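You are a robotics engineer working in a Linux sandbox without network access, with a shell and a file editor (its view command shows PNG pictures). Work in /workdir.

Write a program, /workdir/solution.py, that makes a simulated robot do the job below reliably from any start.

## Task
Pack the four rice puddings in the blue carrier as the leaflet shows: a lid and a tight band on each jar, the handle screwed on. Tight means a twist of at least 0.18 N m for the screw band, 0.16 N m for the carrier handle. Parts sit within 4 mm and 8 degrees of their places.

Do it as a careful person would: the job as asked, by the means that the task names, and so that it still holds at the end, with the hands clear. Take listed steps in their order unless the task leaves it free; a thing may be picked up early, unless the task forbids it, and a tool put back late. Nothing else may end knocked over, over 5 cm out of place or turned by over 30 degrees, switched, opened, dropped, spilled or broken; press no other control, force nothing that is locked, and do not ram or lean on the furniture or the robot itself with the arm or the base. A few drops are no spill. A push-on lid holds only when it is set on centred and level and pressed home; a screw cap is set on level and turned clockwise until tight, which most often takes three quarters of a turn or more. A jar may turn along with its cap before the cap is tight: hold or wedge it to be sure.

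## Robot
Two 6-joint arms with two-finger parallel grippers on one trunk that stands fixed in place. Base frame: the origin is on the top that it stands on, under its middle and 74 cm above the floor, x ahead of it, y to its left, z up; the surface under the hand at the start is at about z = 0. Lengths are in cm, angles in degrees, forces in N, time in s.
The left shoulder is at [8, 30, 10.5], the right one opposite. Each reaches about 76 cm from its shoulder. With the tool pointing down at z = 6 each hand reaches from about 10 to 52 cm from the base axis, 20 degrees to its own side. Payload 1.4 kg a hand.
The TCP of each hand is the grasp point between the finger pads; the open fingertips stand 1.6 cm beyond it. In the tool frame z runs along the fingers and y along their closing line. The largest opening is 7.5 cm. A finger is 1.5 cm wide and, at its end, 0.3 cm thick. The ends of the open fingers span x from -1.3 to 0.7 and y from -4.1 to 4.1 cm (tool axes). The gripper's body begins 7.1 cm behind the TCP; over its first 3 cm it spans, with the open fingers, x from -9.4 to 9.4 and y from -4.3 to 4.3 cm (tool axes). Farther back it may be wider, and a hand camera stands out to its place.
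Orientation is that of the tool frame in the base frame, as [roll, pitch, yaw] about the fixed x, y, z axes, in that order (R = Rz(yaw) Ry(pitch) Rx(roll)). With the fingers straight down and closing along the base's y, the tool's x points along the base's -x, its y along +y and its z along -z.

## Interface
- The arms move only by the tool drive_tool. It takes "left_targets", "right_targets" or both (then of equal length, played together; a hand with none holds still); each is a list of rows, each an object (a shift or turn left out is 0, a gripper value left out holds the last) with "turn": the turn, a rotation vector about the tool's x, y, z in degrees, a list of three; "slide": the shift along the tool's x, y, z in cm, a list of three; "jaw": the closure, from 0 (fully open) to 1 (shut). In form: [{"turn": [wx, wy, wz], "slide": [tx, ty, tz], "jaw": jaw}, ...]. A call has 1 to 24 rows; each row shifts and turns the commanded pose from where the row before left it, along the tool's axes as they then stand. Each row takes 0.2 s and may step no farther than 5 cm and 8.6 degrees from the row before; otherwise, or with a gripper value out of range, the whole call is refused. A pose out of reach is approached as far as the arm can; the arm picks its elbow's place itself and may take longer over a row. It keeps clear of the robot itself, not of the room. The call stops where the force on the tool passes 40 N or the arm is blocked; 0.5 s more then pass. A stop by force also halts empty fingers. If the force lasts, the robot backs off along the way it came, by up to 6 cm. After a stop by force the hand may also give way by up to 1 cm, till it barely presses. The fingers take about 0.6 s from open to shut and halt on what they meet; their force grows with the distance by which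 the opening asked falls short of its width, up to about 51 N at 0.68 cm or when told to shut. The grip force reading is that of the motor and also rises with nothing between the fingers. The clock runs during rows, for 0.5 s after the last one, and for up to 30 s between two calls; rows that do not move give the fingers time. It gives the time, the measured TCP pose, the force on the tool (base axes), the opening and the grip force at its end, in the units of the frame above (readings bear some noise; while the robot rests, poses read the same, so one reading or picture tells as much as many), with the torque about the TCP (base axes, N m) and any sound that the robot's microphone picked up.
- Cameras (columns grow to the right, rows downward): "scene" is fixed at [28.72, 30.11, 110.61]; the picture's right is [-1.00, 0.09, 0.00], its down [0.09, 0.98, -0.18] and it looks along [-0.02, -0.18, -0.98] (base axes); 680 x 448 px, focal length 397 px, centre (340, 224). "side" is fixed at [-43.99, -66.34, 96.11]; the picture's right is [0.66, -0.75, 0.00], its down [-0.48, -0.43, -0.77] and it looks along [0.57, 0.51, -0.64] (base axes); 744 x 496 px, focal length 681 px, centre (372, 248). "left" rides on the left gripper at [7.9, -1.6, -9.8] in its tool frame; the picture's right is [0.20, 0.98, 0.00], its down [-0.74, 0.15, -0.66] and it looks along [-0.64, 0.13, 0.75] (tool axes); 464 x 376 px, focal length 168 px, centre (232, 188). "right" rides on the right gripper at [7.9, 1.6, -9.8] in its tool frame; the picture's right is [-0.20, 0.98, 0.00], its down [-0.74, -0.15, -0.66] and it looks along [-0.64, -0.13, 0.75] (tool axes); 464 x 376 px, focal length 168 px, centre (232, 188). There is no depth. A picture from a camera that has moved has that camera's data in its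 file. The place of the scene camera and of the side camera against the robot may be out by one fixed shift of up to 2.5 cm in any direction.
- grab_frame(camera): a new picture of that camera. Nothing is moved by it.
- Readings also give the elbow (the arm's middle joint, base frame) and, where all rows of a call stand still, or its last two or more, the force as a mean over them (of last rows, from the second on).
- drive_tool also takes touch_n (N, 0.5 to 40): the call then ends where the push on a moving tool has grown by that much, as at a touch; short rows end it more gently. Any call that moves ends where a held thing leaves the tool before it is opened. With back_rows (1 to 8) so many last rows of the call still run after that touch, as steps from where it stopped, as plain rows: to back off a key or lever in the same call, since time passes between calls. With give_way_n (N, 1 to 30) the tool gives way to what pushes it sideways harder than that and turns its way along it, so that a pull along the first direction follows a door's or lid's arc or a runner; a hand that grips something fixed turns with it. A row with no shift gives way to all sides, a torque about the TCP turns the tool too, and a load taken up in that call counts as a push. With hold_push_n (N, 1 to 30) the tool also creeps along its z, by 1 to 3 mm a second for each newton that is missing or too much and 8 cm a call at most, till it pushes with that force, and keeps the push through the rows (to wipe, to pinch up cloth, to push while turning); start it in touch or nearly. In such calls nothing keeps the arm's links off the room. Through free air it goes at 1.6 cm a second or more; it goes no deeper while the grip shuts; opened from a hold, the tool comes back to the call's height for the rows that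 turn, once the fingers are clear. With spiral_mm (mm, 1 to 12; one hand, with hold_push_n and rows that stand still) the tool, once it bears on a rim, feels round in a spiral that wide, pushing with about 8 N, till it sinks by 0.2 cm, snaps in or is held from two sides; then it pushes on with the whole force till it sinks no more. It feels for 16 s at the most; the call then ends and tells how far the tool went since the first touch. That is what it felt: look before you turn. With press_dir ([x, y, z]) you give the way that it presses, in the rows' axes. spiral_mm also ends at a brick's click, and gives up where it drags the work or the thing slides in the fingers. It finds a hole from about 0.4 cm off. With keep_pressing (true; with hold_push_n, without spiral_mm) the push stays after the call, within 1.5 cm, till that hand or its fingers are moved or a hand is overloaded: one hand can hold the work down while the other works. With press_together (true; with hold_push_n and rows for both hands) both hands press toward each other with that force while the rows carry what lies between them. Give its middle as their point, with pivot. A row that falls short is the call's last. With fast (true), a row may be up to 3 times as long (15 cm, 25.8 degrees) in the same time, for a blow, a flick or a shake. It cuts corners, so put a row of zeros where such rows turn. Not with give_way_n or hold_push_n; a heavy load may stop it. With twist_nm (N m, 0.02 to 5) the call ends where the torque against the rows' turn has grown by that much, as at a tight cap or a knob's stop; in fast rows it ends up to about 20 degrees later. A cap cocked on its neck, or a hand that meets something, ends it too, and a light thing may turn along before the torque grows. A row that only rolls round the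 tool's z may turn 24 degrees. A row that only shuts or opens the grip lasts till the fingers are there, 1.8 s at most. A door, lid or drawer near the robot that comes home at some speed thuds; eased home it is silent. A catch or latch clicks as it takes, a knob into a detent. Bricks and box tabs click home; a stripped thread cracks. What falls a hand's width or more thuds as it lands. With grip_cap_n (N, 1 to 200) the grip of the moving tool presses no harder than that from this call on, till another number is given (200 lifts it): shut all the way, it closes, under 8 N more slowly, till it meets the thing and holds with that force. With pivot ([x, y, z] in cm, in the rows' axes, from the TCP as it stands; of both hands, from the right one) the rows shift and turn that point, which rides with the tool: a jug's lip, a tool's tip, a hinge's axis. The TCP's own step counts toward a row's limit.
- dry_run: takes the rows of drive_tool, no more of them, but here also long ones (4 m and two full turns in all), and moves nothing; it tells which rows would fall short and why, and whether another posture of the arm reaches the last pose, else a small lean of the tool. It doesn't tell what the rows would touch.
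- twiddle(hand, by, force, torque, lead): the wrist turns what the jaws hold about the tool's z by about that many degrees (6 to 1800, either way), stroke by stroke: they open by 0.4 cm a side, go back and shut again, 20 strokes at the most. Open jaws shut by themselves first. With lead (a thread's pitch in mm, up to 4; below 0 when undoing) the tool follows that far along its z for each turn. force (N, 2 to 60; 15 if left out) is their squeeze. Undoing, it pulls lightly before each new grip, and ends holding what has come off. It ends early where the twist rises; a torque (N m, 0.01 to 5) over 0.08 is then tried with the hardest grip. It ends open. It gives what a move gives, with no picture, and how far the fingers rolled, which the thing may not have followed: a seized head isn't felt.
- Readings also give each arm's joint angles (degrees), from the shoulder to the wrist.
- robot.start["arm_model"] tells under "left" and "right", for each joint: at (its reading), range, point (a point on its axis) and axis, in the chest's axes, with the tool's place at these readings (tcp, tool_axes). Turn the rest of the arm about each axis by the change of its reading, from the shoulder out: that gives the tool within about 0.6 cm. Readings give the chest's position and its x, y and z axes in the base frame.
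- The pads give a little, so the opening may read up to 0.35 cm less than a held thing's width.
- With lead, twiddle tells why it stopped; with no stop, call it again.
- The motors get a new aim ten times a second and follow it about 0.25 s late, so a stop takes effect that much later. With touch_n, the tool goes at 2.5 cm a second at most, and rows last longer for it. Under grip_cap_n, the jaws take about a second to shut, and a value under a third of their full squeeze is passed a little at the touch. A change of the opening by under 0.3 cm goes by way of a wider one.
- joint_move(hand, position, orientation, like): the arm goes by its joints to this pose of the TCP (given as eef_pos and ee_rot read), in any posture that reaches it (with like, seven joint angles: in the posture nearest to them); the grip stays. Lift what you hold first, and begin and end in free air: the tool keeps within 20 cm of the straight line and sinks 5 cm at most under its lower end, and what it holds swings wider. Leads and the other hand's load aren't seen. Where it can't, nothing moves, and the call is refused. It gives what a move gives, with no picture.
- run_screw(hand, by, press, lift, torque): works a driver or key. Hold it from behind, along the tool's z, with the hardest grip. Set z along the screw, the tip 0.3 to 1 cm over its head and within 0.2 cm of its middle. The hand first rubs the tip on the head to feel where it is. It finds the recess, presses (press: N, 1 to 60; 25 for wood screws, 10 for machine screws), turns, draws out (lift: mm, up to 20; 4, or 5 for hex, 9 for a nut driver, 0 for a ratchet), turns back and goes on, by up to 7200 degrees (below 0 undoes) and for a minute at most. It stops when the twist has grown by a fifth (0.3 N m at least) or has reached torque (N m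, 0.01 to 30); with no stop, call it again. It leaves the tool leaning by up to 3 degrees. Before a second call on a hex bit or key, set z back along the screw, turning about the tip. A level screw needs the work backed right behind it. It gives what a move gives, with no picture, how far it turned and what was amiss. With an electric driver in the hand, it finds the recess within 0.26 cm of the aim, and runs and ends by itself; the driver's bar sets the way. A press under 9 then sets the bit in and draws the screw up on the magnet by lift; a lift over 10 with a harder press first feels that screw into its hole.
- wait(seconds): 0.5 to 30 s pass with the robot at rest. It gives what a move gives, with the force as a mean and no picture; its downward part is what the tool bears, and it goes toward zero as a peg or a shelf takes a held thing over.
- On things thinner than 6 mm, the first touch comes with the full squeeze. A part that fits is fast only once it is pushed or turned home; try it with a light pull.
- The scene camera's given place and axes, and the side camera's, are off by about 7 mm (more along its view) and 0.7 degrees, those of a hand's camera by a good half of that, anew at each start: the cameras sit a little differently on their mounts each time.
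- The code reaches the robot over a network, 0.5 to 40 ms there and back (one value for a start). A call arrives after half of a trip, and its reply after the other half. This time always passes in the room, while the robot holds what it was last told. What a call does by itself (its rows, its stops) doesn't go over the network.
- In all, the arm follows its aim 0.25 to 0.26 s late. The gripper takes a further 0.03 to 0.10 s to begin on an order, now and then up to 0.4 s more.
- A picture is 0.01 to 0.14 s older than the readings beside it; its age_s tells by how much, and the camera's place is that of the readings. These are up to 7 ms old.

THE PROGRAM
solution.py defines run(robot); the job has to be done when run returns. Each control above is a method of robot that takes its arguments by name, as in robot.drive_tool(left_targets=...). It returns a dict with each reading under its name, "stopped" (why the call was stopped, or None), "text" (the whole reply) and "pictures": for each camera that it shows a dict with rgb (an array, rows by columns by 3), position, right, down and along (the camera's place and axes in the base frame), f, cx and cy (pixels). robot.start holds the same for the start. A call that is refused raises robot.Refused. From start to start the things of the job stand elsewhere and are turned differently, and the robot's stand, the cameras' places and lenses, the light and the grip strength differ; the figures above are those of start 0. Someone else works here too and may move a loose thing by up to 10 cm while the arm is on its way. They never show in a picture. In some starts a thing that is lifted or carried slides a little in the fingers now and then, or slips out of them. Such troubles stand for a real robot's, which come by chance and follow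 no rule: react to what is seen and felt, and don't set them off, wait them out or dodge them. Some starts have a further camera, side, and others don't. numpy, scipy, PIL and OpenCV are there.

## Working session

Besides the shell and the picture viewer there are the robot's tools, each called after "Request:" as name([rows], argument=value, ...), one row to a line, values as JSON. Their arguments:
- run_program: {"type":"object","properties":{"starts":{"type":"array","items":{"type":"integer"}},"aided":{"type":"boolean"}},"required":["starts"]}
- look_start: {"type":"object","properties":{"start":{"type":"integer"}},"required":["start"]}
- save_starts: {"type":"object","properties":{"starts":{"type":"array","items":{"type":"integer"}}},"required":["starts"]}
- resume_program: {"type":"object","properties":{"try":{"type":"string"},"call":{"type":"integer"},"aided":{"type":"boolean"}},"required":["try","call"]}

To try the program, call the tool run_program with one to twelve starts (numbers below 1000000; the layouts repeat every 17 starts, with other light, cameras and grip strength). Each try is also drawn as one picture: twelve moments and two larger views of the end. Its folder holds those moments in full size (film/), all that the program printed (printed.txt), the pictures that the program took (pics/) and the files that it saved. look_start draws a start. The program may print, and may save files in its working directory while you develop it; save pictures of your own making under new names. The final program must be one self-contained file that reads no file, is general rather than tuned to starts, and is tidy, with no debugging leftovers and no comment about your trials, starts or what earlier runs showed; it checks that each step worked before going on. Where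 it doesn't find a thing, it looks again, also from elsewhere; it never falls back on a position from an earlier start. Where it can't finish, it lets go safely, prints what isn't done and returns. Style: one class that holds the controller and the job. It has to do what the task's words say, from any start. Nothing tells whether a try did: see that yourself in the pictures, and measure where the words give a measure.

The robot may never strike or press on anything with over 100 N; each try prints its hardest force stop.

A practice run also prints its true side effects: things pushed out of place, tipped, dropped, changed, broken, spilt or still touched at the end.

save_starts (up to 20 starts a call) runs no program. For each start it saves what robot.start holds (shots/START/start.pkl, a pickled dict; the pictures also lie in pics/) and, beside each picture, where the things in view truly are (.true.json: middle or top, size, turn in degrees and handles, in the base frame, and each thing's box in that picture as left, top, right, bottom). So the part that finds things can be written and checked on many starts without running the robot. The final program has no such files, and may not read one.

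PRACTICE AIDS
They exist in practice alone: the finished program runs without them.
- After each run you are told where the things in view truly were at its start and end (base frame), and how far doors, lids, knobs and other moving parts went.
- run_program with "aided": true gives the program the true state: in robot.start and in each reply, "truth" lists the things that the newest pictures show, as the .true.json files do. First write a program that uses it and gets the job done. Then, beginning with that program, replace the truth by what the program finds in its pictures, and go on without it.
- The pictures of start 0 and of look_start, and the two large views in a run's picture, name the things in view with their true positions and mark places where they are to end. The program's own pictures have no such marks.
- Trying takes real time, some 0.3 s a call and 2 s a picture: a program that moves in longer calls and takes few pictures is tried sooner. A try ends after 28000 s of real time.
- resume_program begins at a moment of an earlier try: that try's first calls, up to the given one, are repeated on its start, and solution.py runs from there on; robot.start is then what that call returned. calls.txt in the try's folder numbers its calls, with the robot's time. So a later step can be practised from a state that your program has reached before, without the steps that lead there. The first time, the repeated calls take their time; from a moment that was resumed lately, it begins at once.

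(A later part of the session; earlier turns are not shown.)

```bash
cd /workdir && cat src/h_job.py
```

```text
# -------------------------------------------------------------------------------------- the job

# Postures of the left arm; the right one mirrors them.
RAISED = np.array([0, 10, -15, 70, 0, 0]) * DEG
PARKED = np.array([32, -35, 15, 65, 0, 0]) * DEG
SURVEY = np.array([[-20, 0, 8, 65, -35, -85], [-10, -25, 15, 80, -40, -40], [-25, 0, -10, 80, -25, -10],
                   [-30, 5, -10, 70, -15, 40], [-30, 2, 5, 75, 35, 90], [6, -15, 23, 75, 35, 90],
                   [5, -10, 10, 75, 30, 95], [11, 10, -15, 80, 0, 55], [10, -5, 0, 75, -35, -40],
                   [25, -10, 18, 70, -35, -85]]) * DEG
TIGHT = 0.26  # N m: well over the 0.18 and 0.16 that are asked, as the reading includes some friction
PATIENCE, SETBACK = 45, 4


class PuddingPacker:
    """Drives the two arms and does the job. A step that doesn't work out raises RuntimeError."""

    def __init__(self, robot):
        self.robot = robot
        self.setbacks = RuntimeError, ValueError, robot.Refused
        self.dice = np.random.default_rng(0)
        self.carrier = Record(kind=CARRIER, pose=None, seat=None)
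        self.things = [self.carrier]
        self.clutter = None
        self.handled = set()
        self.arms = []
        for name, side in (('left', 1), ('right', -1)):
            mirror = np.array([side, 1, 1, 1, side, side])
            foot = np.multiply(robot.start['arm_model'][name]['point'][0], [1, 1, 0])
            self.arms.append(Record(name=name, mirror=mirror, parked=PARKED * mirror, base=shift(foot + 10.5 * Z),
                                    errors=USUAL_ERRORS, mount=None, joints=np.zeros(6), play=np.zeros(6),
                                    hold=None, failures=[]))
        self.absorb(robot.start)
        for arm, other in zip(self.arms, self.arms[::-1]):
            arm.other, arm.aim = other, arm.read

    # ---- moving

    def absorb(self, reply):
        for arm in self.arms:
            turn = Rotation.from_euler('xyz', reply[arm.name + '_ee_rot'], degrees=True).as_rotvec()
            arm.read = inv(arm.base) @ shift(reply[arm.name + '_eef_pos']) @ spin(turn)
            joints = solve_joints(arm.read)
            arm.play = np.clip(arm.play + (joints - arm.joints) / (.15 * DEG), -1, 1)
            arm.joints, arm.gap = joints, reply[arm.name + '_grip_width']
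            arm.tool = true_tool(arm, arm.joints, arm.play)

    def drive(self, paths, pace=1.0, trust=.55, gap=None, **limits):
        """Leads arms along dense paths of motor poses, and gives the reason if they don't get there.

        The aim is the pose that the standing command would give in free air; trust says how far
        the reading at the end corrects it.
        """
        rows = {}
        for arm, path in paths:
            rows[arm.name + '_targets'] = rows_along(path, pace)
            if gap is not None:
                rows[arm.name + '_targets'][0]['jaw'] = 1 - gap / 7.5
        count, trouble = 1 + max(map(len, rows.values())), None
        rows = {name: own + [{'slide': [0, 0, 0]}] * (count - len(own)) for name, own in rows.items()}
        for first in range(0, count, 24):
            reply = self.robot.drive_tool(**{name: own[first:first + 24] for name, own in rows.items()}, **limits)
            self.absorb(reply)
            trouble = reply['stopped'] or ('out of reach' if 'out of reach' in reply['text'] else None)
            if trouble:
                break
        for arm, path in paths:
            arm.aim = arm.read if trouble else path[-1] @ pose_of(trust * step_of(inv(path[-1]) @ arm.read))
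            if arm.hold and arm.gap < arm.hold.grip.width - .8:
                name, arm.hold = arm.hold.thing.kind.name, None
                raise RuntimeError(f'the {name} has slipped out')
        return trouble

    def swing(self, *routes, **options):
        """Moves arms by their joints; each route is an arm and its postures."""
        return self.drive([(arm, joint_path(arm, postures)) for arm, postures in routes], trust=.25, **options)

    def can_swing(self, arm, postures):
        rows = rows_along(joint_path(arm, postures), .5, most=24)
        return 'fall short' not in self.robot.dry_run(**{arm.name + '_targets': rows})['text']

    def glide(self, arm, tool, **options):
        """Moves the tool in a straight line."""
        step = step_of(inv(arm.aim) @ tool_frame(motor_joints(arm, tool)))
        return self.drive([(arm, arm.aim @ pose_of(np.linspace(0, step, 200)))], **options)

    def follow(self, arm, tools, **options):
        return self.drive([(arm, np.concatenate([[arm.aim], tool_frame(motor_joints(arm, tools))]))], **options)

    def room(self, arm, *ignored):
        return room_around(arm, without(self.things, *ignored), self.clutter)

    def travel(self, arm, goal, gap=None, onward=()):
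        """Takes the hand, with what it holds, over everything to a posture, from which it must be able to go onward.

        Tells whether there was a way.
        """
        hold = arm.hold
        if goal is None:
            return False
        if hold:
            load = carry(hold.pose, corners_of(hold.thing.kind)[::4])
            upright = hold.pose[:3, 2] if hold.thing.kind is JAR else None
            paths = find_paths(self.room(arm, hold.thing), arm, goal, arm.gap, load, upright)
        else:
            paths = find_paths(self.room(arm), arm, goal, max(gap or 0, arm.gap))
        path = next((path for path in paths[:6] if self.can_swing(arm, [*path, *onward])), None)
        if path and self.swing((arm, path), gap=gap, pace=.55 if hold else 1):
            raise RuntimeError(f'the {arm.name} hand was stopped on its way')
        return bool(path)

    def park(self, arm):
        if abs(arm.joints - arm.parked).max() > 5 * DEG and not self.travel(arm, arm.parked):
            self.swing((arm, [np.r_[arm.joints[0], RAISED[1:]], arm.parked]), pace=.5)

    def withdraw(self, arm, rise, pose=np.eye(4)):
        """Draws the hand up and back from a thing that lies so."""
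        joints = hover_over(arm, arm.tool, pose, rise)
        if joints is not None:
            self.glide(arm, true_tool(arm, joints), pace=.3, trust=.25)

    def set_jaws(self, arm, gap, squeeze=200):
        rows = [{'jaw': float(np.clip(1 - gap / 7.5, 0, 1))}, {'slide': [0, 0, 0]}]
        self.absorb(self.robot.drive_tool(**{arm.name + '_targets': rows}, grip_cap_n=squeeze))

    # ---- looking

    def look(self, arm):
        picture = self.robot.grab_frame(camera=arm.name)['pictures'][arm.name]
        if arm.mount is None:
            turn = Rotation.from_matrix(np.transpose([picture[key] for key in ('right', 'down', 'along')]))
            arm.mount = inv(arm.base @ arm.read) @ shift(picture['position']) @ spin(turn.as_rotvec())
        view = Record(arm=arm, image=np.ascontiguousarray(picture['rgb'], np.uint8), focal=picture['f'],
                      centre=np.array([picture['cx'], picture['cy']]) - .5,
                      joints=arm.joints, play=arm.play, gap=arm.gap)
        aim_view(view)
        view.open = open_pixels(view)
        return view

    def tour(self):
        """Views of the whole table; no two tours look from quite the same places."""
        views = []
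        postures = SURVEY + self.dice.uniform([-3, -4, -3, -6, -6, -12], [2, 0, 0, 2, 6, 12], SURVEY.shape) * DEG
        for pair in [*zip(postures, np.roll(postures, -5, axis=0)), (PARKED, PARKED)]:
            if self.swing(*[(arm, [joints * arm.mirror]) for arm, joints in zip(self.arms, pair)], gap=7.5):
                raise RuntimeError('an arm was stopped while looking round')
            views += [self.look(arm) for arm in self.arms]
        return views

    def circle_carrier(self, arm):
        """Views of the carrier from postures that differ as much as they can."""
        sample_view, views = self.look(arm), []
        for joints in carrier_postures(sample_view, self.carrier.pose, self.dice) + [arm.parked]:
            for lift in np.array([0, 4, 8, 12]) * DEG:
                middle = (arm.joints + joints) / 2 - [0, lift, lift, 0, 0, 0]
                centres, radii = arm_balls(arm, np.linspace([arm.joints, joints], middle, 6), 7.5)
                if (centres[..., 2] - radii)[..., :-3].min() > 14.8:
                    break
            if self.swing((arm, [middle, joints])):
                raise RuntimeError('an arm was stopped while looking at the carrier')
            views.append(self.look(arm))
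        return views

    def prepare(self):
        """Finds the carrier, calibrates the arms on it and takes stock."""
        self.swing(*[(arm, [np.r_[arm.joints[0], RAISED[1:]]]) for arm in self.arms])
        views = self.tour()
        for arm in self.arms:
            arm.white = white_of([view for view in views if view.arm is arm])
        self.carrier.pose = spot_carrier(views)
        for arm in self.arms:
            views += self.circle_carrier(arm)
        self.carrier.pose = calibrate(self.arms, views, self.carrier.pose)
        if min(sum(view.arm is arm and view.miss < 6 for view in views) for arm in self.arms) < 7:
            raise RuntimeError('the carrier was not seen well enough')
        self.take_stock(views)

    def seated(self, kind=None):
        return [thing for thing in self.things if thing.seat is not None and (kind is None or thing.kind is kind)]

    def seat_pose(self, kind, seat):
        return self.carrier.pose @ shift(kind.seats[seat])

    def seat(self, thing, seat, height):
        """Notes that a thing is in a seat, and how high it still stands on its thread."""
        thing.seat, thing.height, thing.done = seat, height, not thing.kind.pitch
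        thing.pose = self.seat_pose(thing.kind, seat) @ along(Z, max(height, 0))

    def loose(self):
        return [thing for thing in self.things if is_part(thing) and thing.seat is None]

    def is_covered(self, thing):
        """Tells whether what goes on a seated thing lies on it, if only aslant."""
        return any(norm(middle_of(other) - place(self.seat_pose(other.kind, thing.seat)) - Z) < 2.3
                   for other in self.things if is_part(other) and other.kind.base is thing.kind)

    def locate_carrier(self, views):
        """Measures where the carrier stands now, along with what is in it."""
        old, parts = self.carrier.pose, [thing for thing in self.things if is_part(thing)]
        sights = [sight_of(view, CARRIER, parts) for view in views]
        sights += [sight_of(view, shown_kind(thing), in_front(view, middle_of(thing), parts), inv(old) @ thing.pose)
                   for view in views for thing in self.seated() if not (thing.kind is LID and self.is_covered(thing))]
        fit = fit_pose(sights, old, (.2, .2, .06, .15, .15, 1.2), (4, 3, 2, 1.2, 1))
        if fit.count < 50:
            return fit
        if fit.score < .45 and len(views) > 1:
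            guess = spot_carrier(views, place(old) - 25, place(old) + 25)
            guess = max(guess @ about(Z, QUARTERS), key=lambda pose: pose[:3, 0] @ old[:3, 0])
            sights = [sight_of(sight.view, sight.kind, (), sight.offset) for sight in sights]
            fit = fit_pose(sights, guess, (3, 3, .06, .15, .15, 10), (9, 7, 5, 3, 2, 1.2, 1))
        elif fit.score < .45:
            raise RuntimeError('the carrier is not where it was')
        self.carrier.pose = shift(place(fit.pose) * [1, 1, 0]) @ about(Z, yaw_of(fit.pose))
        for thing in self.seated():
            thing.pose = self.carrier.pose @ inv(old) @ thing.pose
        return fit

    def sights(self, views, thing):
        others = without(self.things, thing)
        return [sight_of(view, shown_kind(thing), in_front(view, middle_of(thing), others)) for view in views]

    def check_seat(self, views, thing):
        """Tells whether a thing is seen to sit level and at the right depth in its place."""
        fit = fit_seated(self.sights(views, thing), thing)
        offset = place(fit.pose) - place(thing.pose)
        return (fit.score > .52 and norm(offset[:2]) < .6 and abs(offset[2]) < .3 + .2 * thing.kind.entry
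                and tilt_of(fit.pose) < 6 * DEG)

    def enlist(self, found):
        """Adds the surest of the things found, so far as they are missing and not in each other's place."""
        for thing in sorted(found, key=lambda thing: -thing.score):
            kind, thing.seat, thing.riders = thing.kind, None, []
            rivals = [other for other in self.things[1:]
                      if is_part(other) == is_part(thing) and (other.seat is None or other.kind is kind)]
            apart = all(norm(middle_of(other) - middle_of(thing)) > (20 if kind is BOARD else 3.5) for other in rivals)
            if self.missing(kind) and apart:
                for seat in self.open_seats(kind) if is_part(thing) else ():
                    offset = place(thing.pose) - place(self.seat_pose(kind, seat))
                    if norm(offset - kind.travel / 2 * Z) < .7 and tilt_of(thing.pose) < 5 * DEG:
                        self.seat(thing, seat, np.clip(offset[2], 0, kind.travel))
                thing.stray = bool(kind.name in self.handled and carrier_edge(middle_of(thing), self.things) < 4.5)
                self.things.append(thing)

    def missing(self, kind):
        return kind.count - sum(thing.kind is kind for thing in self.things)

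    def take_stock(self, views):
        """Finds all that lies loose; what has been handled may also have fallen over."""
        self.things = [self.carrier] + self.seated()
        for kind in (BOARD, HANDLE, JAR, LID, BAND):
            if self.missing(kind):
                found = find_all(views, kind, self.things, guesses(views, kind, self.things))
                if kind.name in self.handled:
                    seats = [self.seat_pose(kind, seat) for seat in self.open_seats(kind)]
                    places = [[pose, *cocked(kind, pose)] for pose in seats]
                    places += [perched(kind, jar) for jar in self.seated(JAR) if kind.base is not CARRIER]
                    places += fallen_guesses(views, kind, self.things, found)
                    found += find_all(views, kind, self.things, places)
                self.enlist(found)
        self.clutter = clutter_distances(views, self.things)

    def survey(self):
        """Looks round, takes stock and checks what is on top in each seat. What isn't right there is sought anew."""
        views, packed = self.tour(), self.seated()
        self.things = [self.carrier] + packed
        self.locate_carrier(best_views(views, middle_of(self.carrier)))
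        self.take_stock(views)
        while amiss := [thing for thing in packed if not self.is_covered(thing)
                        and not self.check_seat(best_views(views, middle_of(thing)), thing)]:
            self.things, packed = without(self.things, *amiss), without(packed, *amiss)
            self.take_stock(views)

    # ---- handling

    def take_hold(self, arm, thing, grip, tool):
        """Brings the open fingers round a thing and grips it."""
        for attempt in range(4):
            miss = place(arm.tool) - place(tool)
            if (norm(miss[:2]) < .25 and abs(miss[2]) < .3) or self.glide(arm, tool, pace=.12, touch_n=14):
                break
            if attempt and norm(place(arm.tool) - place(tool)) > norm(miss) - .05:
                break
        if norm(place(arm.tool) - place(tool)) < .8:
            self.set_jaws(arm, 0, thing.kind.squeeze)
        if abs(arm.gap - grip.width) > .45:
            self.set_jaws(arm, grip.opening, thing.kind.squeeze)
            arm.failures.append(tool)
            raise RuntimeError(f'the fingers missed the {thing.kind.name}')

    def pick(self, move):
        """Lifts a thing. The hand stays empty if the move has to be planned anew."""
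        arm, thing, grip, kind = move.arm, move.thing, move.grip, move.thing.kind
        planned = thing.pose @ about(Z, move.yaw) @ grip.pose
        self.park(arm.other)
        hover = hover_over(arm, planned, thing.pose, kind.rise)
        if not self.travel(arm, hover, grip.opening, [motor_joints(arm, planned)]):
            arm.failures.append(planned)
            self.park(arm)
            return
        fit = fit_loose(self.sights([self.look(arm)], thing), thing.pose, self.things)
        if fit.share < .3:
            fit.pose = thing.pose
        elif fit.score < .5:
            raise RuntimeError(f'the {kind.name} is not where it was')
        tool, thing.pose = fit.pose @ inv(thing.pose) @ planned, fit.pose
        if not alike(tool, planned):
            return
        if not self.can_swing(arm, [motor_joints(arm, tool)]):
            arm.failures.append(tool)
            return
        self.handled.add(kind.name)
        self.take_hold(arm, thing, grip, tool)
        held = shift(place(inv(arm.tool) @ tool) * [1, 0, 1]) @ inv(grip.pose)
        arm.hold = Record(thing=thing, grip=grip, first=held, pose=held, origin=thing.pose)
        if thing.seat is not None:
            thing.riders = without(stacked_at(self.things, thing.pose), thing)
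            self.things, thing.seat = without(self.things, *thing.riders), None
            self.glide(arm, along(Z, 2) @ arm.tool, pace=.15, trust=0)
        self.withdraw(arm, 3, thing.pose)

    def measure_hold(self, view, hold):
        fit = fit_hold(view, hold, self.seated())
        hold.pose, hold.thing.pose = inv(view.tool) @ fit.pose, fit.pose
        return fit

    def approach(self, arm, goal, height):
        """Brings what the hand holds over its goal and measures both. Gives the tool pose that sets it there."""
        hold, kind = arm.hold, arm.hold.thing.kind
        turns = along(Z, kind.travel * (goal.seat is not None)) @ about(Z, kind.yaws)
        for _ in range(4):
            room = self.room(arm, hold.thing, *stacked_at(self.things, goal.pose))
            costs = tool_costs(room, arm, goal.pose @ turns @ inv(hold.pose), hold.grip.opening, 2 * Z)
            planned = goal.pose @ turns[costs.argmin()] @ inv(hold.pose)
            if np.isinf(costs.min()) or not self.travel(arm, raised(arm, planned, height * Z)):
                break
            view = self.look(arm)
            self.measure_hold(view, hold)
            if goal.seat is not None:
                self.locate_carrier([view])
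                goal.pose = self.seat_pose(kind, goal.seat)
            tool = goal.pose @ turns[costs.argmin()] @ inv(hold.pose)
            if alike(tool, planned):
                return tool
        raise RuntimeError(f'there is no way to set the {kind.name} down as it is held')

    def lower(self, arm, tool, foot, entry):
        """Lowers the tool to its pose step by step, easing what it holds past an edge with a light push.

        Tells whether it got there.
        """
        for height in (entry + .9, entry + .4):
            goal = along(Z, height) @ tool
            if self.glide(arm, goal, pace=.1, touch_n=25) or arm.tool[2, 3] > goal[2, 3] + .8:
                return False
        for _ in range(2):
            miss = place(arm.tool) - place(tool)
            if norm(miss[:2]) > .12:
                self.glide(arm, along(Z, min(miss[2], entry + .6)) @ tool, pace=.1)
        for height in [h for h in (entry - .7, entry - 1.3) if h > .3] + [-.45]:
            goal, enough = along(Z, height) @ tool, tool[2, 3] + max(height + .45, .4 * entry)
            trouble = self.glide(arm, goal, pace=.08, trust=0)
            if not trouble and arm.tool[2, 3] > enough:
                phase = np.linspace(0, 6 * np.pi, 400)
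                size = np.minimum(np.minimum(phase, phase[::-1]) / 4, 1)
                stir = shift(foot + .25 * np.c_[size * np.cos(phase), size * np.sin(phase), 0 * size])
                trouble = self.follow(arm, stir @ about(Z, 2 * DEG * size * np.sin(.7 * phase)) @ shift(-foot) @ goal,
                                      pace=.045, trust=0)
            if trouble or arm.tool[2, 3] > enough:
                return False
        return True

    def put(self, arm, goal):
        """Carries a thing to a seat or to a spot, sets it down, starts its thread and lets go of it."""
        hold, thing, kind = arm.hold, arm.hold.thing, arm.hold.thing.kind
        entry, nudge = .7 if goal.seat is None else kind.entry, np.zeros(3)
        height = entry + min(1.2 + kind.height / 4, 2.8)
        for _ in range(5):
            tool = shift(nudge) @ self.approach(arm, goal, height)
            before = hold.pose
            down = self.lower(arm, tool, place(goal.pose), entry)
            if kind is not JAR or not down:
                self.measure_hold(self.look(arm), hold)
            if down and alike(before, hold.pose):
                break
            if not alike(before, hold.pose):
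                nudge = 0 * nudge
            elif nudge.any():
                nudge = about(Z, 120 * DEG)[:3, :3] @ nudge
            else:
                nudge = .27 * unit((place(tool) - place(arm.tool)) * [1, 1, 0])
            self.glide(arm, along(Z, 2) @ arm.tool, pace=.2, trust=.6)
        else:
            raise RuntimeError(f'the {kind.name} does not go into its place')
        if goal.seat is not None:
            self.seat(thing, goal.seat, kind.travel)
            for rider in thing.riders:
                self.seat(rider, goal.seat, 0)
            self.things += thing.riders
        thing.pose = goal.rest if goal.seat is None else shift(-nudge) @ tool @ before
        thing.stray, arm.hold = False, None
        if goal.seat is not None and kind.pitch:
            self.stroke(arm, thing, inv(before), hold.grip.opening)
        self.set_jaws(arm, hold.grip.opening, kind.squeeze)
        self.withdraw(arm, kind.rise)

    def set_aside(self, arm):
        """Puts down what the hand holds at the handiest free spot, or back where it lay."""
        hold, kind, room = arm.hold, arm.hold.thing.kind, self.room(arm, arm.hold.thing)
        goals = [Record(seat=None, pose=hold.origin, rest=hold.origin, cost=8)]
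        goals += [Record(seat=None, pose=pose, rest=rest, cost=cost) for spot in free_spots(room, self.things, arm)
                  for rest, poses, costs in set_downs(arm, kind, spot) for pose, cost in zip(poses, costs)]
        tools = np.array([goal.pose @ about(Z, kind.yaws) @ inv(hold.pose) for goal in goals])
        costs = tool_costs(room, arm, tools, hold.grip.opening, 2 * Z).min(1)
        costs += [goal.cost + .1 * norm(place(goal.pose) - place(arm.tool)) + self.dice.random() for goal in goals]
        self.put(arm, goals[costs.argmin()])

    def make_way(self, stuck):
        """A move that takes a neighbour away from a thing that can't be gripped; for a stray, even a packed jar."""
        neighbours = without(self.loose(), stuck) + self.seated(JAR) * stuck.stray
        gaps = [norm(middle_of(thing) - middle_of(stuck)) for thing in neighbours]
        moves = (choose_move(self.arms, self.things, self.clutter, [neighbours[i]], {})
                 for i in np.argsort(gaps) if gaps[i] < 12)
        return next(filter(None, moves), None)

    def bring(self, kind):
        """Moves one loose thing to a free seat, or a step nearer. What has strayed onto the carrier goes first."""
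        movers = [thing for thing in self.loose() if thing.kind is kind]
        movers = [thing for thing in movers if thing.stray] or movers
        targets = {seat: self.seat_pose(kind, seat) for seat in self.open_seats(kind)}
        if not movers:
            raise RuntimeError(f'no loose {kind.name} is seen')
        move = choose_move(self.arms, self.things, self.clutter, movers, targets) or self.make_way(movers[0])
        if not move:
            raise RuntimeError(f'no {kind.name} can be gripped where it lies')
        self.pick(move)
        if move.arm.hold:
            self.put(move.arm, move.goal)
            if move.goal.seat is not None and not self.check_seat([self.look(move.arm)], move.thing):
                raise RuntimeError(f'the {kind.name} does not sit right')

    def stroke(self, arm, thing, holding, opening):
        """Turns a gripped thing clockwise as far as the arm can. Gives what stopped it, and the angle."""
        kind, axis = thing.kind, shift(place(thing.pose))
        start = yaw_of(arm.tool @ inv(holding))
        turns = np.arange(0, 190, .5) * DEG
        sink = kind.pitch * turns / (2 * np.pi) + .25 * ramp(turns, 0, 10 * DEG)
        tools = axis @ along(Z, -sink) @ about(Z, start - turns) @ holding
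        room, joints = self.room(arm, *stacked_at(self.things, axis)), motor_joints(arm, tools[10::10])
        able = (joint_room(joints) > DEG) & (joints[:, 2] > min(STRETCHED, arm.joints[2]) - 4 * DEG)
        able &= crowding(room, arm, joints, opening, 1)[0] > .1
        trouble = self.follow(arm, tools[:10 * np.r_[able, False].argmin() + 1], pace=.8, trust=0, twist_nm=TIGHT)
        turned = (start - yaw_of(arm.tool @ inv(holding)) + 1) % (2 * np.pi) - 1
        self.seat(thing, thing.seat, thing.height - kind.pitch * turned / (2 * np.pi))
        return trouble, turned

    def reach_for_turning(self, thing):
        """Brings the hand that has the longest stroke over a seated thing. Gives its arm, grip and first yaw."""
        kind, axis, options = thing.kind, shift(place(thing.pose)), []
        for arm in self.arms:
            room, at_hand = self.room(arm, *stacked_at(self.things, axis)), norm(place(arm.tool) - place(axis)) < 20
            for grip in (grip for grip in kind.grips if grip.final):
                yaws = longest_stroke(room, arm, axis, grip.pose, grip.opening)
                if len(yaws) > 4:
                    options.append((min(len(yaws), 32) - 3 * grip.cost + 3 * at_hand, arm, grip, yaws[0]))
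        for _, arm, grip, start in sorted(options, key=lambda option: -option[0]):
            self.park(arm.other)
            if self.travel(arm, hover_over(arm, axis @ about(Z, start) @ grip.pose, axis, kind.rise), grip.opening):
                return arm, grip, start
        raise RuntimeError(f'there is no room to turn the {kind.name}')

    def screw(self, thing):
        """Turns a seated thing, stroke by stroke, till the twist stops it twice at the same angle."""
        kind, (arm, grip, start) = thing.kind, self.reach_for_turning(thing)
        self.locate_carrier([self.look(arm)])
        stops, lowest = 0, thing.height - kind.pitch - 2 * kind.travel
        while True:
            self.take_hold(arm, thing, grip, shift(place(thing.pose)) @ about(Z, start) @ grip.pose)
            trouble, turned = self.stroke(arm, thing, grip.pose, grip.opening)
            stops = 0 if not trouble else stops + 1 if turned < 20 * DEG else 1
            self.set_jaws(arm, grip.opening, kind.squeeze)
            if stops == 2 or thing.height < lowest:
                break
            back = about(Z, np.linspace(start - turned, start, 400))
            self.follow(arm, shift(place(thing.pose)) @ back @ grip.pose, trust=.4)
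        self.withdraw(arm, kind.rise)
        view = self.look(arm)
        self.locate_carrier([view])
        thing.done = stops == 2 and thing.height < .3 * kind.travel
        if not (self.check_seat([view], thing) and thing.done):
            raise RuntimeError(f'the {kind.name} does not sit right')

    # ---- the whole job

    def open_seats(self, kind):
        """The seats that are ready for a thing of this kind and have no finished one."""
        ready = range(kind.count) if kind.base is CARRIER else [thing.seat for thing in self.seated(kind.base)]
        return set(ready) - {thing.seat for thing in self.seated(kind) if thing.done}

    def unfinished(self):
        return [thing.kind for thing in self.loose() if thing.stray] + [kind for kind in PARTS if self.open_seats(kind)]

    def advance(self, kind):
        slack = [thing for thing in self.seated(kind) if not thing.done]
        if slack:
            self.screw(slack[0])
        else:
            self.bring(kind)

    def let_go(self, arm):
        """Lowers what the hand holds till it touches, and opens."""
        hold = arm.hold
        lowest = carry(arm.tool @ hold.pose, corners_of(hold.thing.kind))[:, 2].min()
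        arm.hold = None
        self.glide(arm, along(Z, -lowest) @ arm.tool, pace=.1, touch_n=7)
        self.set_jaws(arm, hold.grip.opening)

    def clear_hands(self):
        for arm in self.arms:
            if arm.hold:
                try:
                    self.set_aside(arm)
                except self.setbacks as setback:
                    print(f'Letting go: {setback}.')
            if arm.hold:
                self.let_go(arm)
            if abs(arm.joints - arm.parked).max() > 5 * DEG:
                self.withdraw(arm, 4)
                self.park(arm)

    def run(self):
        """Works through the kinds in the leaflet's order. Each step costs its kind some patience, a setback more."""
        patience, unsure = {kind.name: PATIENCE for kind in PARTS}, True
        while due := [kind for kind in self.unfinished() if patience[kind.name] > 0]:
            try:
                if self.clutter is None:
                    self.prepare()
                elif unsure:
                    self.clear_hands()
                    self.survey()
                else:
                    self.advance(due[0])
                unsure = False
            except self.setbacks as setback:
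                print(f'Looking again: {setback}.')
                unsure = True
            patience[due[0].name] -= SETBACK if unsure else 1
        try:
            self.clear_hands()
        except self.setbacks as setback:
            print(f'Not done: the hands are not clear, as {setback}.')
        for kind in PARTS:
            count = sum(thing.done for thing in self.seated(kind))
            if count < kind.count:
                print(f'Not done: {kind.count - count} of {kind.count} {kind.name}s.')


def run(robot):
    PuddingPacker(robot).run()
```

```bash
cd /workdir && python sm.py 023_start12 2>&1 | tail -80; cat sm.py; cat tail.py
```

```text
== 023_start12
218 #159 DROP cocked jar
304 #226 DROP cocked lid
580 #399 DROP cocked band
760 #501 SETBACK ('the handle does not go into its place')
import sys,re
for run in sys.argv[1:]:
    print('==',run); last=set()
    for l in open(f'runs/{run}/log.txt'):
        l=re.sub(r' +',' ',l.strip())
        if 'stops so far' in l: continue
        if 'STOCK' in l:
            l=' '.join(l.split()[:3])+' '+' '.join(m for m in re.findall(r'[a-z][a-z]\(.*?\)',l) if int(re.search(r't(\d+)',m[2:]).group(1))>29 or float(m.split()[-1][:-1])<.62)+' '+l[l.index('cpu'):].split('[')[0]
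        elif 'PICK' in l:
            if 'seat None' not in l and int(re.search(r'\] t(\d+)',l).group(1))<30: continue
            l=l[:l.rindex('[')]
        elif not re.search('DROP|UNFOUND|SETBACK|NOT SEATED| ! ',l) or 'slipped' in l: continue
        key=re.sub(r'[\d.]+','',l.split(' ',2)[2]) if 'UNFOUND' in l or 'within reach' in l else None
        if key in last: continue
        if key: last.add(key)
        if 'DROP' in l: last=set()
        if 'STOCK cpu' in l.replace('  ',' '): continue
        print(l.replace('RuntimeError','')[:150])


# ================= dev only
import pickle, time, traceback
np.set_printoptions(precision=2, suppress=True, linewidth=250)
NAMES = {'jar': 'pudding jar', 'lid': 'pudding jar lid', 'band': 'screw band', 'handle': 'carrier handle', 'carrier': 'jar carrier'}
DROPS = []; SEED = 0; BREAK = False; COCK = ['lid', 'jar', 'band']
class Spy:
    def __init__(s, robot, job): s.robot = robot; s.start = robot.start; s.Refused = robot.Refused; s.job = job; s.n = 0; s.r = robot.start; s.truth = None; s.calls = []
    def __getattr__(s, name):
        def f(**k):
            drop = name == 'drive_tool' and s.job.dropping
            if drop:
                arm = s.job.dropping; s.job.dropping = None; rows = k[arm.name + '_targets']; at = int(s.job.chance.uniform(.15, .9) * (len(rows) - 1))
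                rows = [dict(row) for row in rows[:at + 3]][:20]; rows[min(at, len(rows) - 1)]['jaw'] = max(0, 1 - (arm.gap + .7) / 7.5)
                k = {arm.name + '_targets': rows + [{'slide': [0, 0, 0]}] * 2 + [{'jaw': 1}]}
            r = getattr(s.robot, name)(**k); s.n += 1
            if drop: r['stopped'] = 'injected'; s.job.log('DROP at row', at, place(arm.tool))
            if name == 'grab_frame': s.truth = r.get('truth')
            elif name == 'dry_run': s.dry = r['text']
            else:
                s.r = r; s.calls.append((k, {a: b for a, b in r.items() if a not in ('pictures', 'truth', 'text')}))
                extra = [l for l in r['text'].split('\n') if not l.startswith(('t:', 'left_', 'right_', 'chest')) and 'joints allow' not in l and 'stops so far' not in l and 'mean' not in l]
                if extra and 'torque grew' not in extra[0]: s.job.log('   !', str(extra)[:90])
            return r
        return f
class Dev(PuddingPacker):
    def __init__(s, robot):
        s.out = open('log.txt', 'w'); s.saved = []; s.G = None; s.moves = []
        s.dropping = None; s.chance = np.random.default_rng(SEED + int(1000 * sum(robot.start['left_eef_pos']))); s.picks = {}
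        s.drops = {(name, int(s.chance.integers(1, 1 + (1 if name == 'handle' else 4)))) for name in DROPS}
        s.lowered = {}; s.cock = {name: int(s.chance.choice([2, 4, 4])) for name in COCK}
        super().__init__(Spy(robot, s))
    def swing(s, *routes, **k):
        arm = routes[0][0]
        if arm.hold and (key := (arm.hold.thing.kind.name, s.picks.get(arm.hold.thing.kind.name))) in s.drops: s.drops.remove(key); s.dropping = arm
        return super().swing(*routes, **k)
    def log(s, *a): print('%4.0f #%d' % (s.robot.r['t'], s.robot.n), *a, file=s.out, flush=True)
    def tr(s, kind, pose):
        "truth minus belief, both relative to the carrier"
        T = s.robot.truth
        if not T: return ''
        tc = [t for t in T if t['name'] == 'jar carrier']
        if tc and (s.G is None or norm(place(pose)[:2] - place(s.carrier.pose)[:2]) < 9):
            tc = tc[0]; C = s.carrier.pose
            G = shift(place(C)) @ about(Z, ((yaw_of(C) / DEG - tc['yaw'] + 45) % 90 - 45) * DEG) @ shift([-tc['centre'][0], -tc['centre'][1], 0])
            if s.G is None: s.G = G
        else: G = s.G
        L = [t for t in T if t['name'] == NAMES[kind.name]]
        if G is None or not L: return 'truth?'
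        m = place(pose @ along(Z, kind.height / 2)); t = min(L, key=lambda t: norm(carry(G, np.array([t['centre']]))[0] - m))
        return 'TRUE d%s z%.1f tilt %s yaw %s' % (carry(G, np.array([t['centre']]))[0] - m, t['centre'][2], t['tilt'], t['yaw'])
    def drive(s, paths, **k):
        pre = [(a.aim, a.joints) for a, _ in paths]; r = super().drive(paths, **k)
        for (a, p), b in zip(paths, pre): s.moves.append(dict(arm=a.name, aim0=b[0], q0=b[1], path=solve_joints(p[np.linspace(0, len(p) - 1, 30).astype(int)]), q=a.joints, k=k, r=r, n=s.robot.n, gap=a.gap, by=traceback.extract_stack()[-3].name))
        return r
    def look(s, arm):
        v = super().look(arm); v.truth = s.robot.truth; d = dict(vars(v), arm=arm.name, open=None, truth=s.robot.truth, n=s.robot.n, by=traceback.extract_stack()[-2].name, things=[(t.kind.name, t.pose, t.seat) for t in s.things])
        with open('views.pkl', 'ab') as f: pickle.dump(d, f)
        return v
    def take_stock(s, views):
        t0 = time.process_time(); super().take_stock(views)
        pickle.dump([dict(errors=a.errors, mount=a.mount, white=a.white) for a in s.arms], open('cal.pkl', 'wb')); np.save('clutter.npy', s.clutter)
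        s.log('STOCK', ' '.join('%s(%.0f,%.0f t%.0f %.2f)' % (t.kind.name[:2], *place(t.pose)[:2], tilt_of(t.pose) / DEG, t.score) for t in s.things[1:] if t.seat is None), 'cpu %.0f' % (time.process_time() - t0), [sum(v.arm is a and getattr(v, 'miss', 9) < 6 for v in views) for a in s.arms])
        T = {(t['name'], tuple(np.round(t['centre']))): t for v in views for t in v.truth or []}
        if s.G is not None:
            for t in T.values():
                k = [k for k in PARTS if NAMES[k.name] == t['name']]; p = carry(s.G, np.array([t['centre']]))[0]
                if k and not any(o.kind is k[0] and norm(middle_of(o) - p) < .8 and abs(tilt_of(o.pose) / DEG - t['tilt']) < 10 for o in s.things): s.log('   UNFOUND', k[0].name, p, 'tilt', t['tilt'], 'yaw', t['yaw'])
    def locate_carrier(s, views):
        old = s.carrier.pose; f = super().locate_carrier(views); d = step_of(inv(old) @ f.pose)
        s.log('  carrier %.2f n%d' % (f.score, f.count), place(f.pose) - place(old), '%.1f' % (d[5] / DEG), [(t['centre'], t['yaw']) for t in s.robot.truth or [] if t['name'] == 'jar carrier']); return f
    def sights(s, views, thing): s.seen = thing; return super().sights(views, thing)
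    def measured(s, f): thing = s.seen; s.seen = None; s.log('  measure', thing.kind.name, '%.2f n%d' % (f.score, f.count), place(f.pose) - place(thing.pose), 'tilt %.1f' % (tilt_of(f.pose) / DEG), s.tr(thing.kind, f.pose))
    seen = None
    def measure_hold(s, view, hold):
        f = super().measure_hold(view, hold); d = step_of(hold.grip.pose @ hold.pose)
        s.log('  hold %.2f n%d' % (f.score, f.count), d[:3], (d[3:] / DEG).round(1), 'gap', view.gap, 'tilt %.1f' % (tilt_of(f.pose) / DEG), s.tr(hold.thing.kind, f.pose)); return f
    def pick(s, move):
        s.log('PICK', move.thing.kind.name, move.arm.name, 'lean', move.grip.lean, 'cost %.1f' % move.cost, place(move.thing.pose), 't%.0f' % (tilt_of(move.thing.pose) / DEG), 'seat', move.goal.seat, place(move.goal.pose), 't%.0f' % (tilt_of(move.goal.pose) / DEG), (motor_joints(move.arm, move.thing.pose @ about(Z, move.yaw) @ move.grip.pose) / DEG).round()); return super().pick(move)
    def take_hold(s, arm, thing, grip, tool):
        try: return super().take_hold(arm, thing, grip, tool)
        finally: s.picks[thing.kind.name] = s.picks.get(thing.kind.name, 0) + (thing.seat is None); s.log('  grip', arm.gap, s.robot.r[arm.name + '_finger_force'], place(arm.tool) - place(tool))
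    def glide(s, arm, tool, **k):
        r = super().glide(arm, tool, **k)
        if s.goal is not None: s.log('    low cmd %.2f' % (tool[2, 3] - s.goal[2, 3]), place(arm.tool) - place(s.goal), 'F', s.robot.r[arm.name + '_contact_force'])
        return r
    def follow(s, arm, tools, **k):
        r = super().follow(arm, tools, **k)
        if s.goal is not None: s.log('    stir', place(arm.tool) - place(s.goal), 'F', s.robot.r[arm.name + '_contact_force'])
        return r
    goal = None
    def lower(s, arm, tool, *a, **k):
        name = arm.hold.thing.kind.name
        if name in COCK and carrier_edge(a[0], s.things) < 0:
            s.lowered[name] = s.lowered.get(name, 0) + 1
            if s.lowered[name] == s.cock[name]:
                off, up = {'lid': (.38, .4), 'jar': (.55, 1.7), 'band': (.6, .9)}[name]
                tool = shift(about(Z, s.chance.uniform(0, 6.28))[:3, 0] * off + up * Z) @ tool; s.log('DROP cocked', name)
                s.glide(arm, along(Z, .7) @ tool, pace=.1); s.glide(arm, tool, pace=.08); return True
        s.goal = tool
        try: r = super().lower(arm, tool, *a, **k); s.log('  lower', r); return r
        finally: s.goal = None
    def stroke(s, arm, thing, *a):
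        r = super().stroke(arm, thing, *a); s.log('  stroke', arm.name, r[0] and r[0][:12], '%.0f total %.0f' % (r[1] / DEG, (thing.kind.travel - thing.height) / thing.kind.pitch * 360), 'z %.2f' % arm.tool[2, 3], 'M', s.robot.r[arm.name + '_wrist_torque'], 'F', s.robot.r[arm.name + '_contact_force'], arm.gap); return r
    def can_swing(s, arm, p):
        r = super().can_swing(arm, p)
        if not r: s.log('   dry', s.robot.dry[27:110])
        return r
    def check_seat(s, views, thing):
        r = super().check_seat(views, thing)
        if not r: s.log('  NOT SEATED', thing.kind.name, thing.seat)
        return r
    def breakaway(s, thing):
        kind, axis, options = thing.kind, shift(place(thing.pose)), []
        for arm in s.arms:
            room = s.room(arm, *stacked_at(s.things, axis))
            for grip in (grip for grip in kind.grips if grip.final):
                yaws = longest_stroke(room, arm, axis, grip.pose, grip.opening)
                options += [(min(len(yaws), 32) - 3 * grip.cost, arm, grip, yaws[len(yaws) // 2] - 25 * DEG)] if len(yaws) > 12 else []
        _, arm, grip, start = max(options, key=lambda o: o[0]); s.park(arm.other)
        if not s.travel(arm, hover_over(arm, axis @ about(Z, start) @ grip.pose, axis, kind.rise), grip.opening): return
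        s.locate_carrier([s.look(arm)]); axis = shift(place(thing.pose))
        s.take_hold(arm, thing, grip, axis @ about(Z, start) @ grip.pose); M = []; L = []; A = np.r_[0:24:2, 24:60:6]
        for a, b in zip(A, A[1:]):
            s.follow(arm, axis @ about(Z, start + np.linspace(a, b, 50) * DEG) @ grip.pose, pace=.1, trust=0)
            M.append(s.robot.r[arm.name + '_wrist_torque'][2]); L.append(((start + b * DEG - yaw_of(arm.tool @ inv(grip.pose))) / DEG + 180) % 360 - 180)
        s.log('BREAK', kind.name, arm.name, 'Mz', np.array(M), 'lag', np.round(L, 1))
        s.set_jaws(arm, grip.opening, kind.squeeze); s.withdraw(arm, kind.rise)
    def finale(s):
        T = {(t['name'], tuple(np.round(t['centre']))): t for v in s.tour() for t in v.truth or []}
        s.log('END', {k: sorted(t['centre'][2] for t in T.values() if t['name'] == n) for k, n in NAMES.items()})
        for thing in s.seated(HANDLE) + s.seated(BAND)[::2]: s.breakaway(thing)
        s.clear_hands()
    def advance(s, kind):
        try: super().advance(kind)
        except Exception as e: s.log('SETBACK', repr(e)); raise
def run(robot):
    t = time.time(); job = Dev(robot)
    def spied(g):
        def f(*a):
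            r = g(*a)
            if job.seen: job.measured(r)
            return r
        return f
    globals().update(fit_loose=spied(fit_loose), fit_seated=spied(fit_seated))
    try:
        job.run()
        if BREAK: job.finale()
    finally:
        pickle.dump((job.robot.calls, job.moves), open('calls.pkl', 'wb')); print('real %.0f cpu %.0f' % (time.time() - t, time.process_time()))
```

```bash
cd /workdir && awk '$1>=690 && $1<=850' runs/023_start12/log.txt | cut -c1-190; echo; grep -n -B14 -A3 "missed the band" runs/023_start5/log.txt | cut -c1-200
```

```text
 690 #462     low cmd -0.45 [0.05 0.21 0.57] F [1.7, 0.8, 3.1]
 700 #464     stir [0.07 0.21 0.54] F [-3.6, -2.5, -2.2]
 700 #464   lower False
 700 #465   hold 0.78 n99 [-0.33 -0.07 -0.11] [-0.2  2.1  0. ] gap 3.48 tilt 1.4 TRUE d[-0.08 -0.09  0.27] z10.1 tilt 0 yaw 109.0
 702 #469   hold 0.80 n124 [-0.49 -0.02 -0.06] [-0.   3.   0.1] gap 3.48 tilt 0.4 TRUE d[-0.02 -0.05  0.18] z13.8 tilt 0 yaw 109.0
 702 #469   carrier 0.76 n530 [-0.07 -0.02 -0.02] 0.2 [([39.7, 4.6, 2.0], -175.0)]
 704 #470     low cmd 1.70 [-0.06  0.11  1.61] F [1.7, 2.4, 0.8]
 706 #471     low cmd 1.20 [-0.08  0.1   1.18] F [1.6, 1.3, 0.6]
 707 #472     low cmd 1.18 [-0.07  0.09  1.18] F [1.1, 0.8, 1.1]
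 708 #473     low cmd -0.45 [-0.03  0.11  0.6 ] F [0.1, 1.6, 4.0]
 718 #475     stir [0.07 0.22 0.56] F [0.2, 1.0, 2.1]
 718 #475   lower False
 718 #476   hold 0.76 n103 [-1.24  0.03 -0.11] [ 0.2  8.3 -0.2] gap 3.48 tilt 3.4 TRUE d[ 0.03 -0.08  0.34] z10.1 tilt 1 yaw 109.0
 721 #480   hold 0.75 n124 [-0.48 -0.02 -0.24] [-0.1  2.7 -0. ] gap 3.48 tilt 5.8 TRUE d[-0.05 -0.29  0.29] z13.4 tilt 4 yaw 109.0
 721 #480   carrier 0.75 n510 [-0.08  0.11 -0.01] -0.1 [([39.7, 4.6, 2.0], -175.0)]
 724 #481     low cmd 1.70 [ 0.14 -0.18  2.02] F [-2.0, -1.1, -2.0]
 725 #482     low cmd 1.20 [ 0.15 -0.07  1.7 ] F [-0.7, -0.6, 0.0]
 726 #483     low cmd 1.40 [ 0.06 -0.12  1.33] F [-0.9, -0.7, 0.2]
 726 #484     low cmd 1.33 [ 0.06 -0.1   1.35] F [1.1, 0.0, 0.2]
 728 #485     low cmd -0.45 [0.05 0.11 0.4 ] F [1.3, 0.1, 3.5]
 738 #487     stir [0.18 0.17 0.36] F [-1.7, -2.1, -0.4]
 738 #487   lower False
 738 #488   hold 0.80 n113 [-1.11  0.02 -0.02] [ 0.2  7.2 -0.2] gap 3.48 tilt 3.3 TRUE d[-0.27  0.12  0.26] z10.1 tilt 1 yaw 108.0
 741 #492   hold 0.77 n123 [-0.58  0.02 -0.2 ] [0.1 1.3 0.1] gap 3.48 tilt 5.2 TRUE d[-0.08  0.09  0.37] z12.8 tilt 2 yaw 109.0
 741 #492   carrier 0.74 n551 [ 0.07 -0.08 -0.02] -0.0 [([39.7, 4.6, 2.0], -175.0)]
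 744 #493     low cmd 1.70 [-0.15  0.13  1.87] F [-1.3, -1.7, -1.8]
 745 #494     low cmd 1.20 [-0.08  0.1   1.56] F [-0.7, -0.5, 0.2]
 746 #495     low cmd 1.40 [-0.08  0.1   1.56] F [-0.7, 0.4, -0.5]
 747 #496     low cmd 1.40 [-0.12  0.06  1.37] F [0.2, 0.6, -1.0]
 748 #497     low cmd -0.45 [0.01 0.17 0.44] F [0.0, 0.8, 3.3]
 758 #499     stir [0.14 0.25 0.39] F [-2.2, -0.6, 1.6]
 758 #499   lower False
 758 #500   hold 0.80 n105 [-1.39  0.02 -0.04] [ 0.2  8.6 -0.5] gap 3.48 tilt 5.5 TRUE d[-0.    0.02  0.32] z10.1 tilt 3 yaw 108.0
 760 #501 SETBACK RuntimeError('the handle does not go into its place')
 764 #504   hold 0.77 n127 [-1.    0.01  0.08] [0.1 5.  0.3] gap 3.48 tilt 3.1 TRUE d[-0.09 -0.11 -0.06] z9.4 tilt 2 yaw 124.0
 766 #505     low cmd 1.60 [ 0.13 -0.18  1.48] F [-1.0, -1.1, -1.7]
 767 #506     low cmd 1.10 [0.15 0.05 1.09] F [0.0, -0.6, -0.9]
 768 #507     low cmd 1.09 [0.15 0.05 1.09] F [1.0, 0.6, -0.2]
 769 #508     low cmd 1.09 [ 0.12 -0.02  0.93] F [0.8, 1.6, 0.2]
 771 #509     low cmd -0.45 [0.19 0.12 0.05] F [0.6, 1.2, 2.9]
 771 #509   lower True
 771 #510   hold 0.81 n125 [-1.2   0.04  0.17] [0.2 5.4 0.3] gap 3.48 tilt 0.3 TRUE d[-0.04  0.02 -0.12] z6.1 tilt 0 yaw 124.0
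 811 #548   carrier 0.69 n3883 [ 0.02  0.04 -0.03] -0.0 [([39.7, 4.6, 2.0], -175.0)]
 811 #548 STOCK bo(35,-26 t0 0.90) bo(36,32 t0 0.83) ha(22,6 t0 0.87) cpu 6 [0, 0]
 811 #548   measure band 0.72 n573 [ 0.03  0.03 -0.1 ] tilt 0.1 TRUE d[-0.05 -0.01 -0.  ] z7.4 tilt 0 yaw 35.0
 811 #548   measure band 0.77 n616 [-0.   -0.06 -0.07] tilt 0.1 TRUE d[-0.01 -0.05 -0.03] z7.4 tilt 0 yaw -57.0
 811 #548   measure band 0.67 n465 [-0.04  0.03 -0.13] tilt 0.0 TRUE d[0.06 0.05 0.03] z7.4 tilt 0 yaw 138.0
 811 #548   measure band 0.71 n539 [ 0.04 -0.   -0.15] tilt 0.0 TRUE d[-0.02  0.02  0.05] z7.4 tilt 0 yaw -7.0
 811 #548 PICK handle left lean 24 cost 0.0 [22.14  6.19 -0.01] t0 seat 0 [39.51  4.51  2.7 ] t0 [-57. -10.  28.  48.   2.  -3.]
 822 #551   measure handle 0.89 n112 [ 0.13 -0.04  0.01] tilt 0.1 TRUE d[-0.19 -0.11 -0.  ] z6.1 tilt 0 yaw 124.0
 827 #554   grip 3.5 32.3 [-0.06  0.13 -0.09]
 831 #558   hold 0.67 n112 [ 0.14 -0.09  0.09] [-0.6 -0.2  0.1] gap 3.5 tilt 0.8 TRUE d[-0.05 -0.02  0.1 ] z12.5 tilt 1 yaw 136.0
 831 #558   carrier 0.72 n619 [ 0.03  0.04 -0.01] -0.1 [([39.7, 4.6, 2.0], -175.0)]
 833 #559     low cmd 1.70 [-0.12  0.    1.46] F [3.5, -2.6, 1.9]
 834 #560     low cmd 1.20 [-0.04 -0.01  0.99] F [0.8, -1.5, -0.2]
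 836 #561     low cmd -0.45 [-0.12  0.06  0.63] F [0.5, -0.7, 4.5]
 846 #563     stir [ 0.02 -0.13 -0.04] F [-1.3, 1.5, -1.3]
 846 #563   lower True
 846 #564   hold 0.63 n97 [-0.04 -0.11  0.08] [-0.7  0.7  0.2] gap 3.48 tilt 0.3 TRUE d[-0.02  0.15  0.14] z9.4 tilt 0 yaw 135.0
 850 #565   stroke left None 74 total 74 z 13.96 M [-0.03, 0.07, 0.1] F [-2.1, 0.5, -2.7] 3.48

189- 618 #429   hold 0.78 n143 [ 0.05 -0.    0.09] [-0.4  0.7  0.1] gap 5.18 tilt 0.1 TRUE d[-0.16 -0.12  0.07] z8.8 tilt 0 yaw -103.0
190- 620 #430   stroke right None 30 total 30 z 9.85 M [0.01, -0.03, 0.0] F [-0.6, -1.6, 0.7] 5.18
191- 623 #433   measure band 0.53 n134 [ 0.01 -0.05  0.24] tilt 11.0 TRUE d[ 0.51 -0.05 -0.02] z8.1 tilt 28 yaw -130.0
192- 623 #433   NOT SEATED band 2
193- 623 #433 SETBACK RuntimeError('the band does not sit right')
194- 660 #469   carrier 0.64 n3938 [ 0.01  0.04 -0.02] -0.1 [([41.1, 11.8, 2.0], 7.0)]
195- 660 #469 STOCK bo(34,39 t0 0.90) bo(35,-16 t0 0.86) ha(27,-4 t0 0.83) cpu 2 [0, 0]
196- 660 #469    UNFOUND band [46.43  7.73  8.1 ] tilt 28 yaw -130.0
197- 660 #469   measure band 0.74 n528 [-0.02 -0.01 -0.09] tilt 0.2 TRUE d[-0.05  0.   -0.01] z7.4 tilt 0 yaw 42.0
198- 660 #469   measure band 0.72 n615 [ 0.04  0.01 -0.04] tilt 0.1 TRUE d[-0.03  0.01 -0.06] z7.4 tilt 0 yaw 134.0
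199- 660 #469   measure band 0.71 n594 [ 0.07 -0.01 -0.14] tilt 0.1 TRUE d[-0.08 -0.01  0.04] z7.4 tilt 0 yaw 129.0
200- 660 #469   measure band 0.54 n529 [ 0.29  0.   -0.26] tilt 0.0 TRUE d[ 0.38 -0.1   0.47] z8.1 tilt 28 yaw -130.0
201- 666 #472   carrier 0.60 n855 [ 0.06 -0.02 -0.03] 0.3 [([41.1, 11.8, 2.0], 7.0)]
202- 673 #475   grip 6.95 0.0 [-0.01 -0.14  0.29]
203: 673 #475 SETBACK RuntimeError('the fingers missed the band')
204- 709 #511   carrier 0.64 n3675 [-0.03  0.02 -0.04] -0.3 [([41.1, 11.8, 2.0], 7.0)]
205- 709 #511 STOCK bo(34,39 t0 0.90) bo(35,-16 t0 0.85) ha(27,-4 t0 0.83) cpu 2 [0, 0]
206- 709 #511    UNFOUND band [46.93  6.73  8.1 ] tilt 38 yaw -150.0
```

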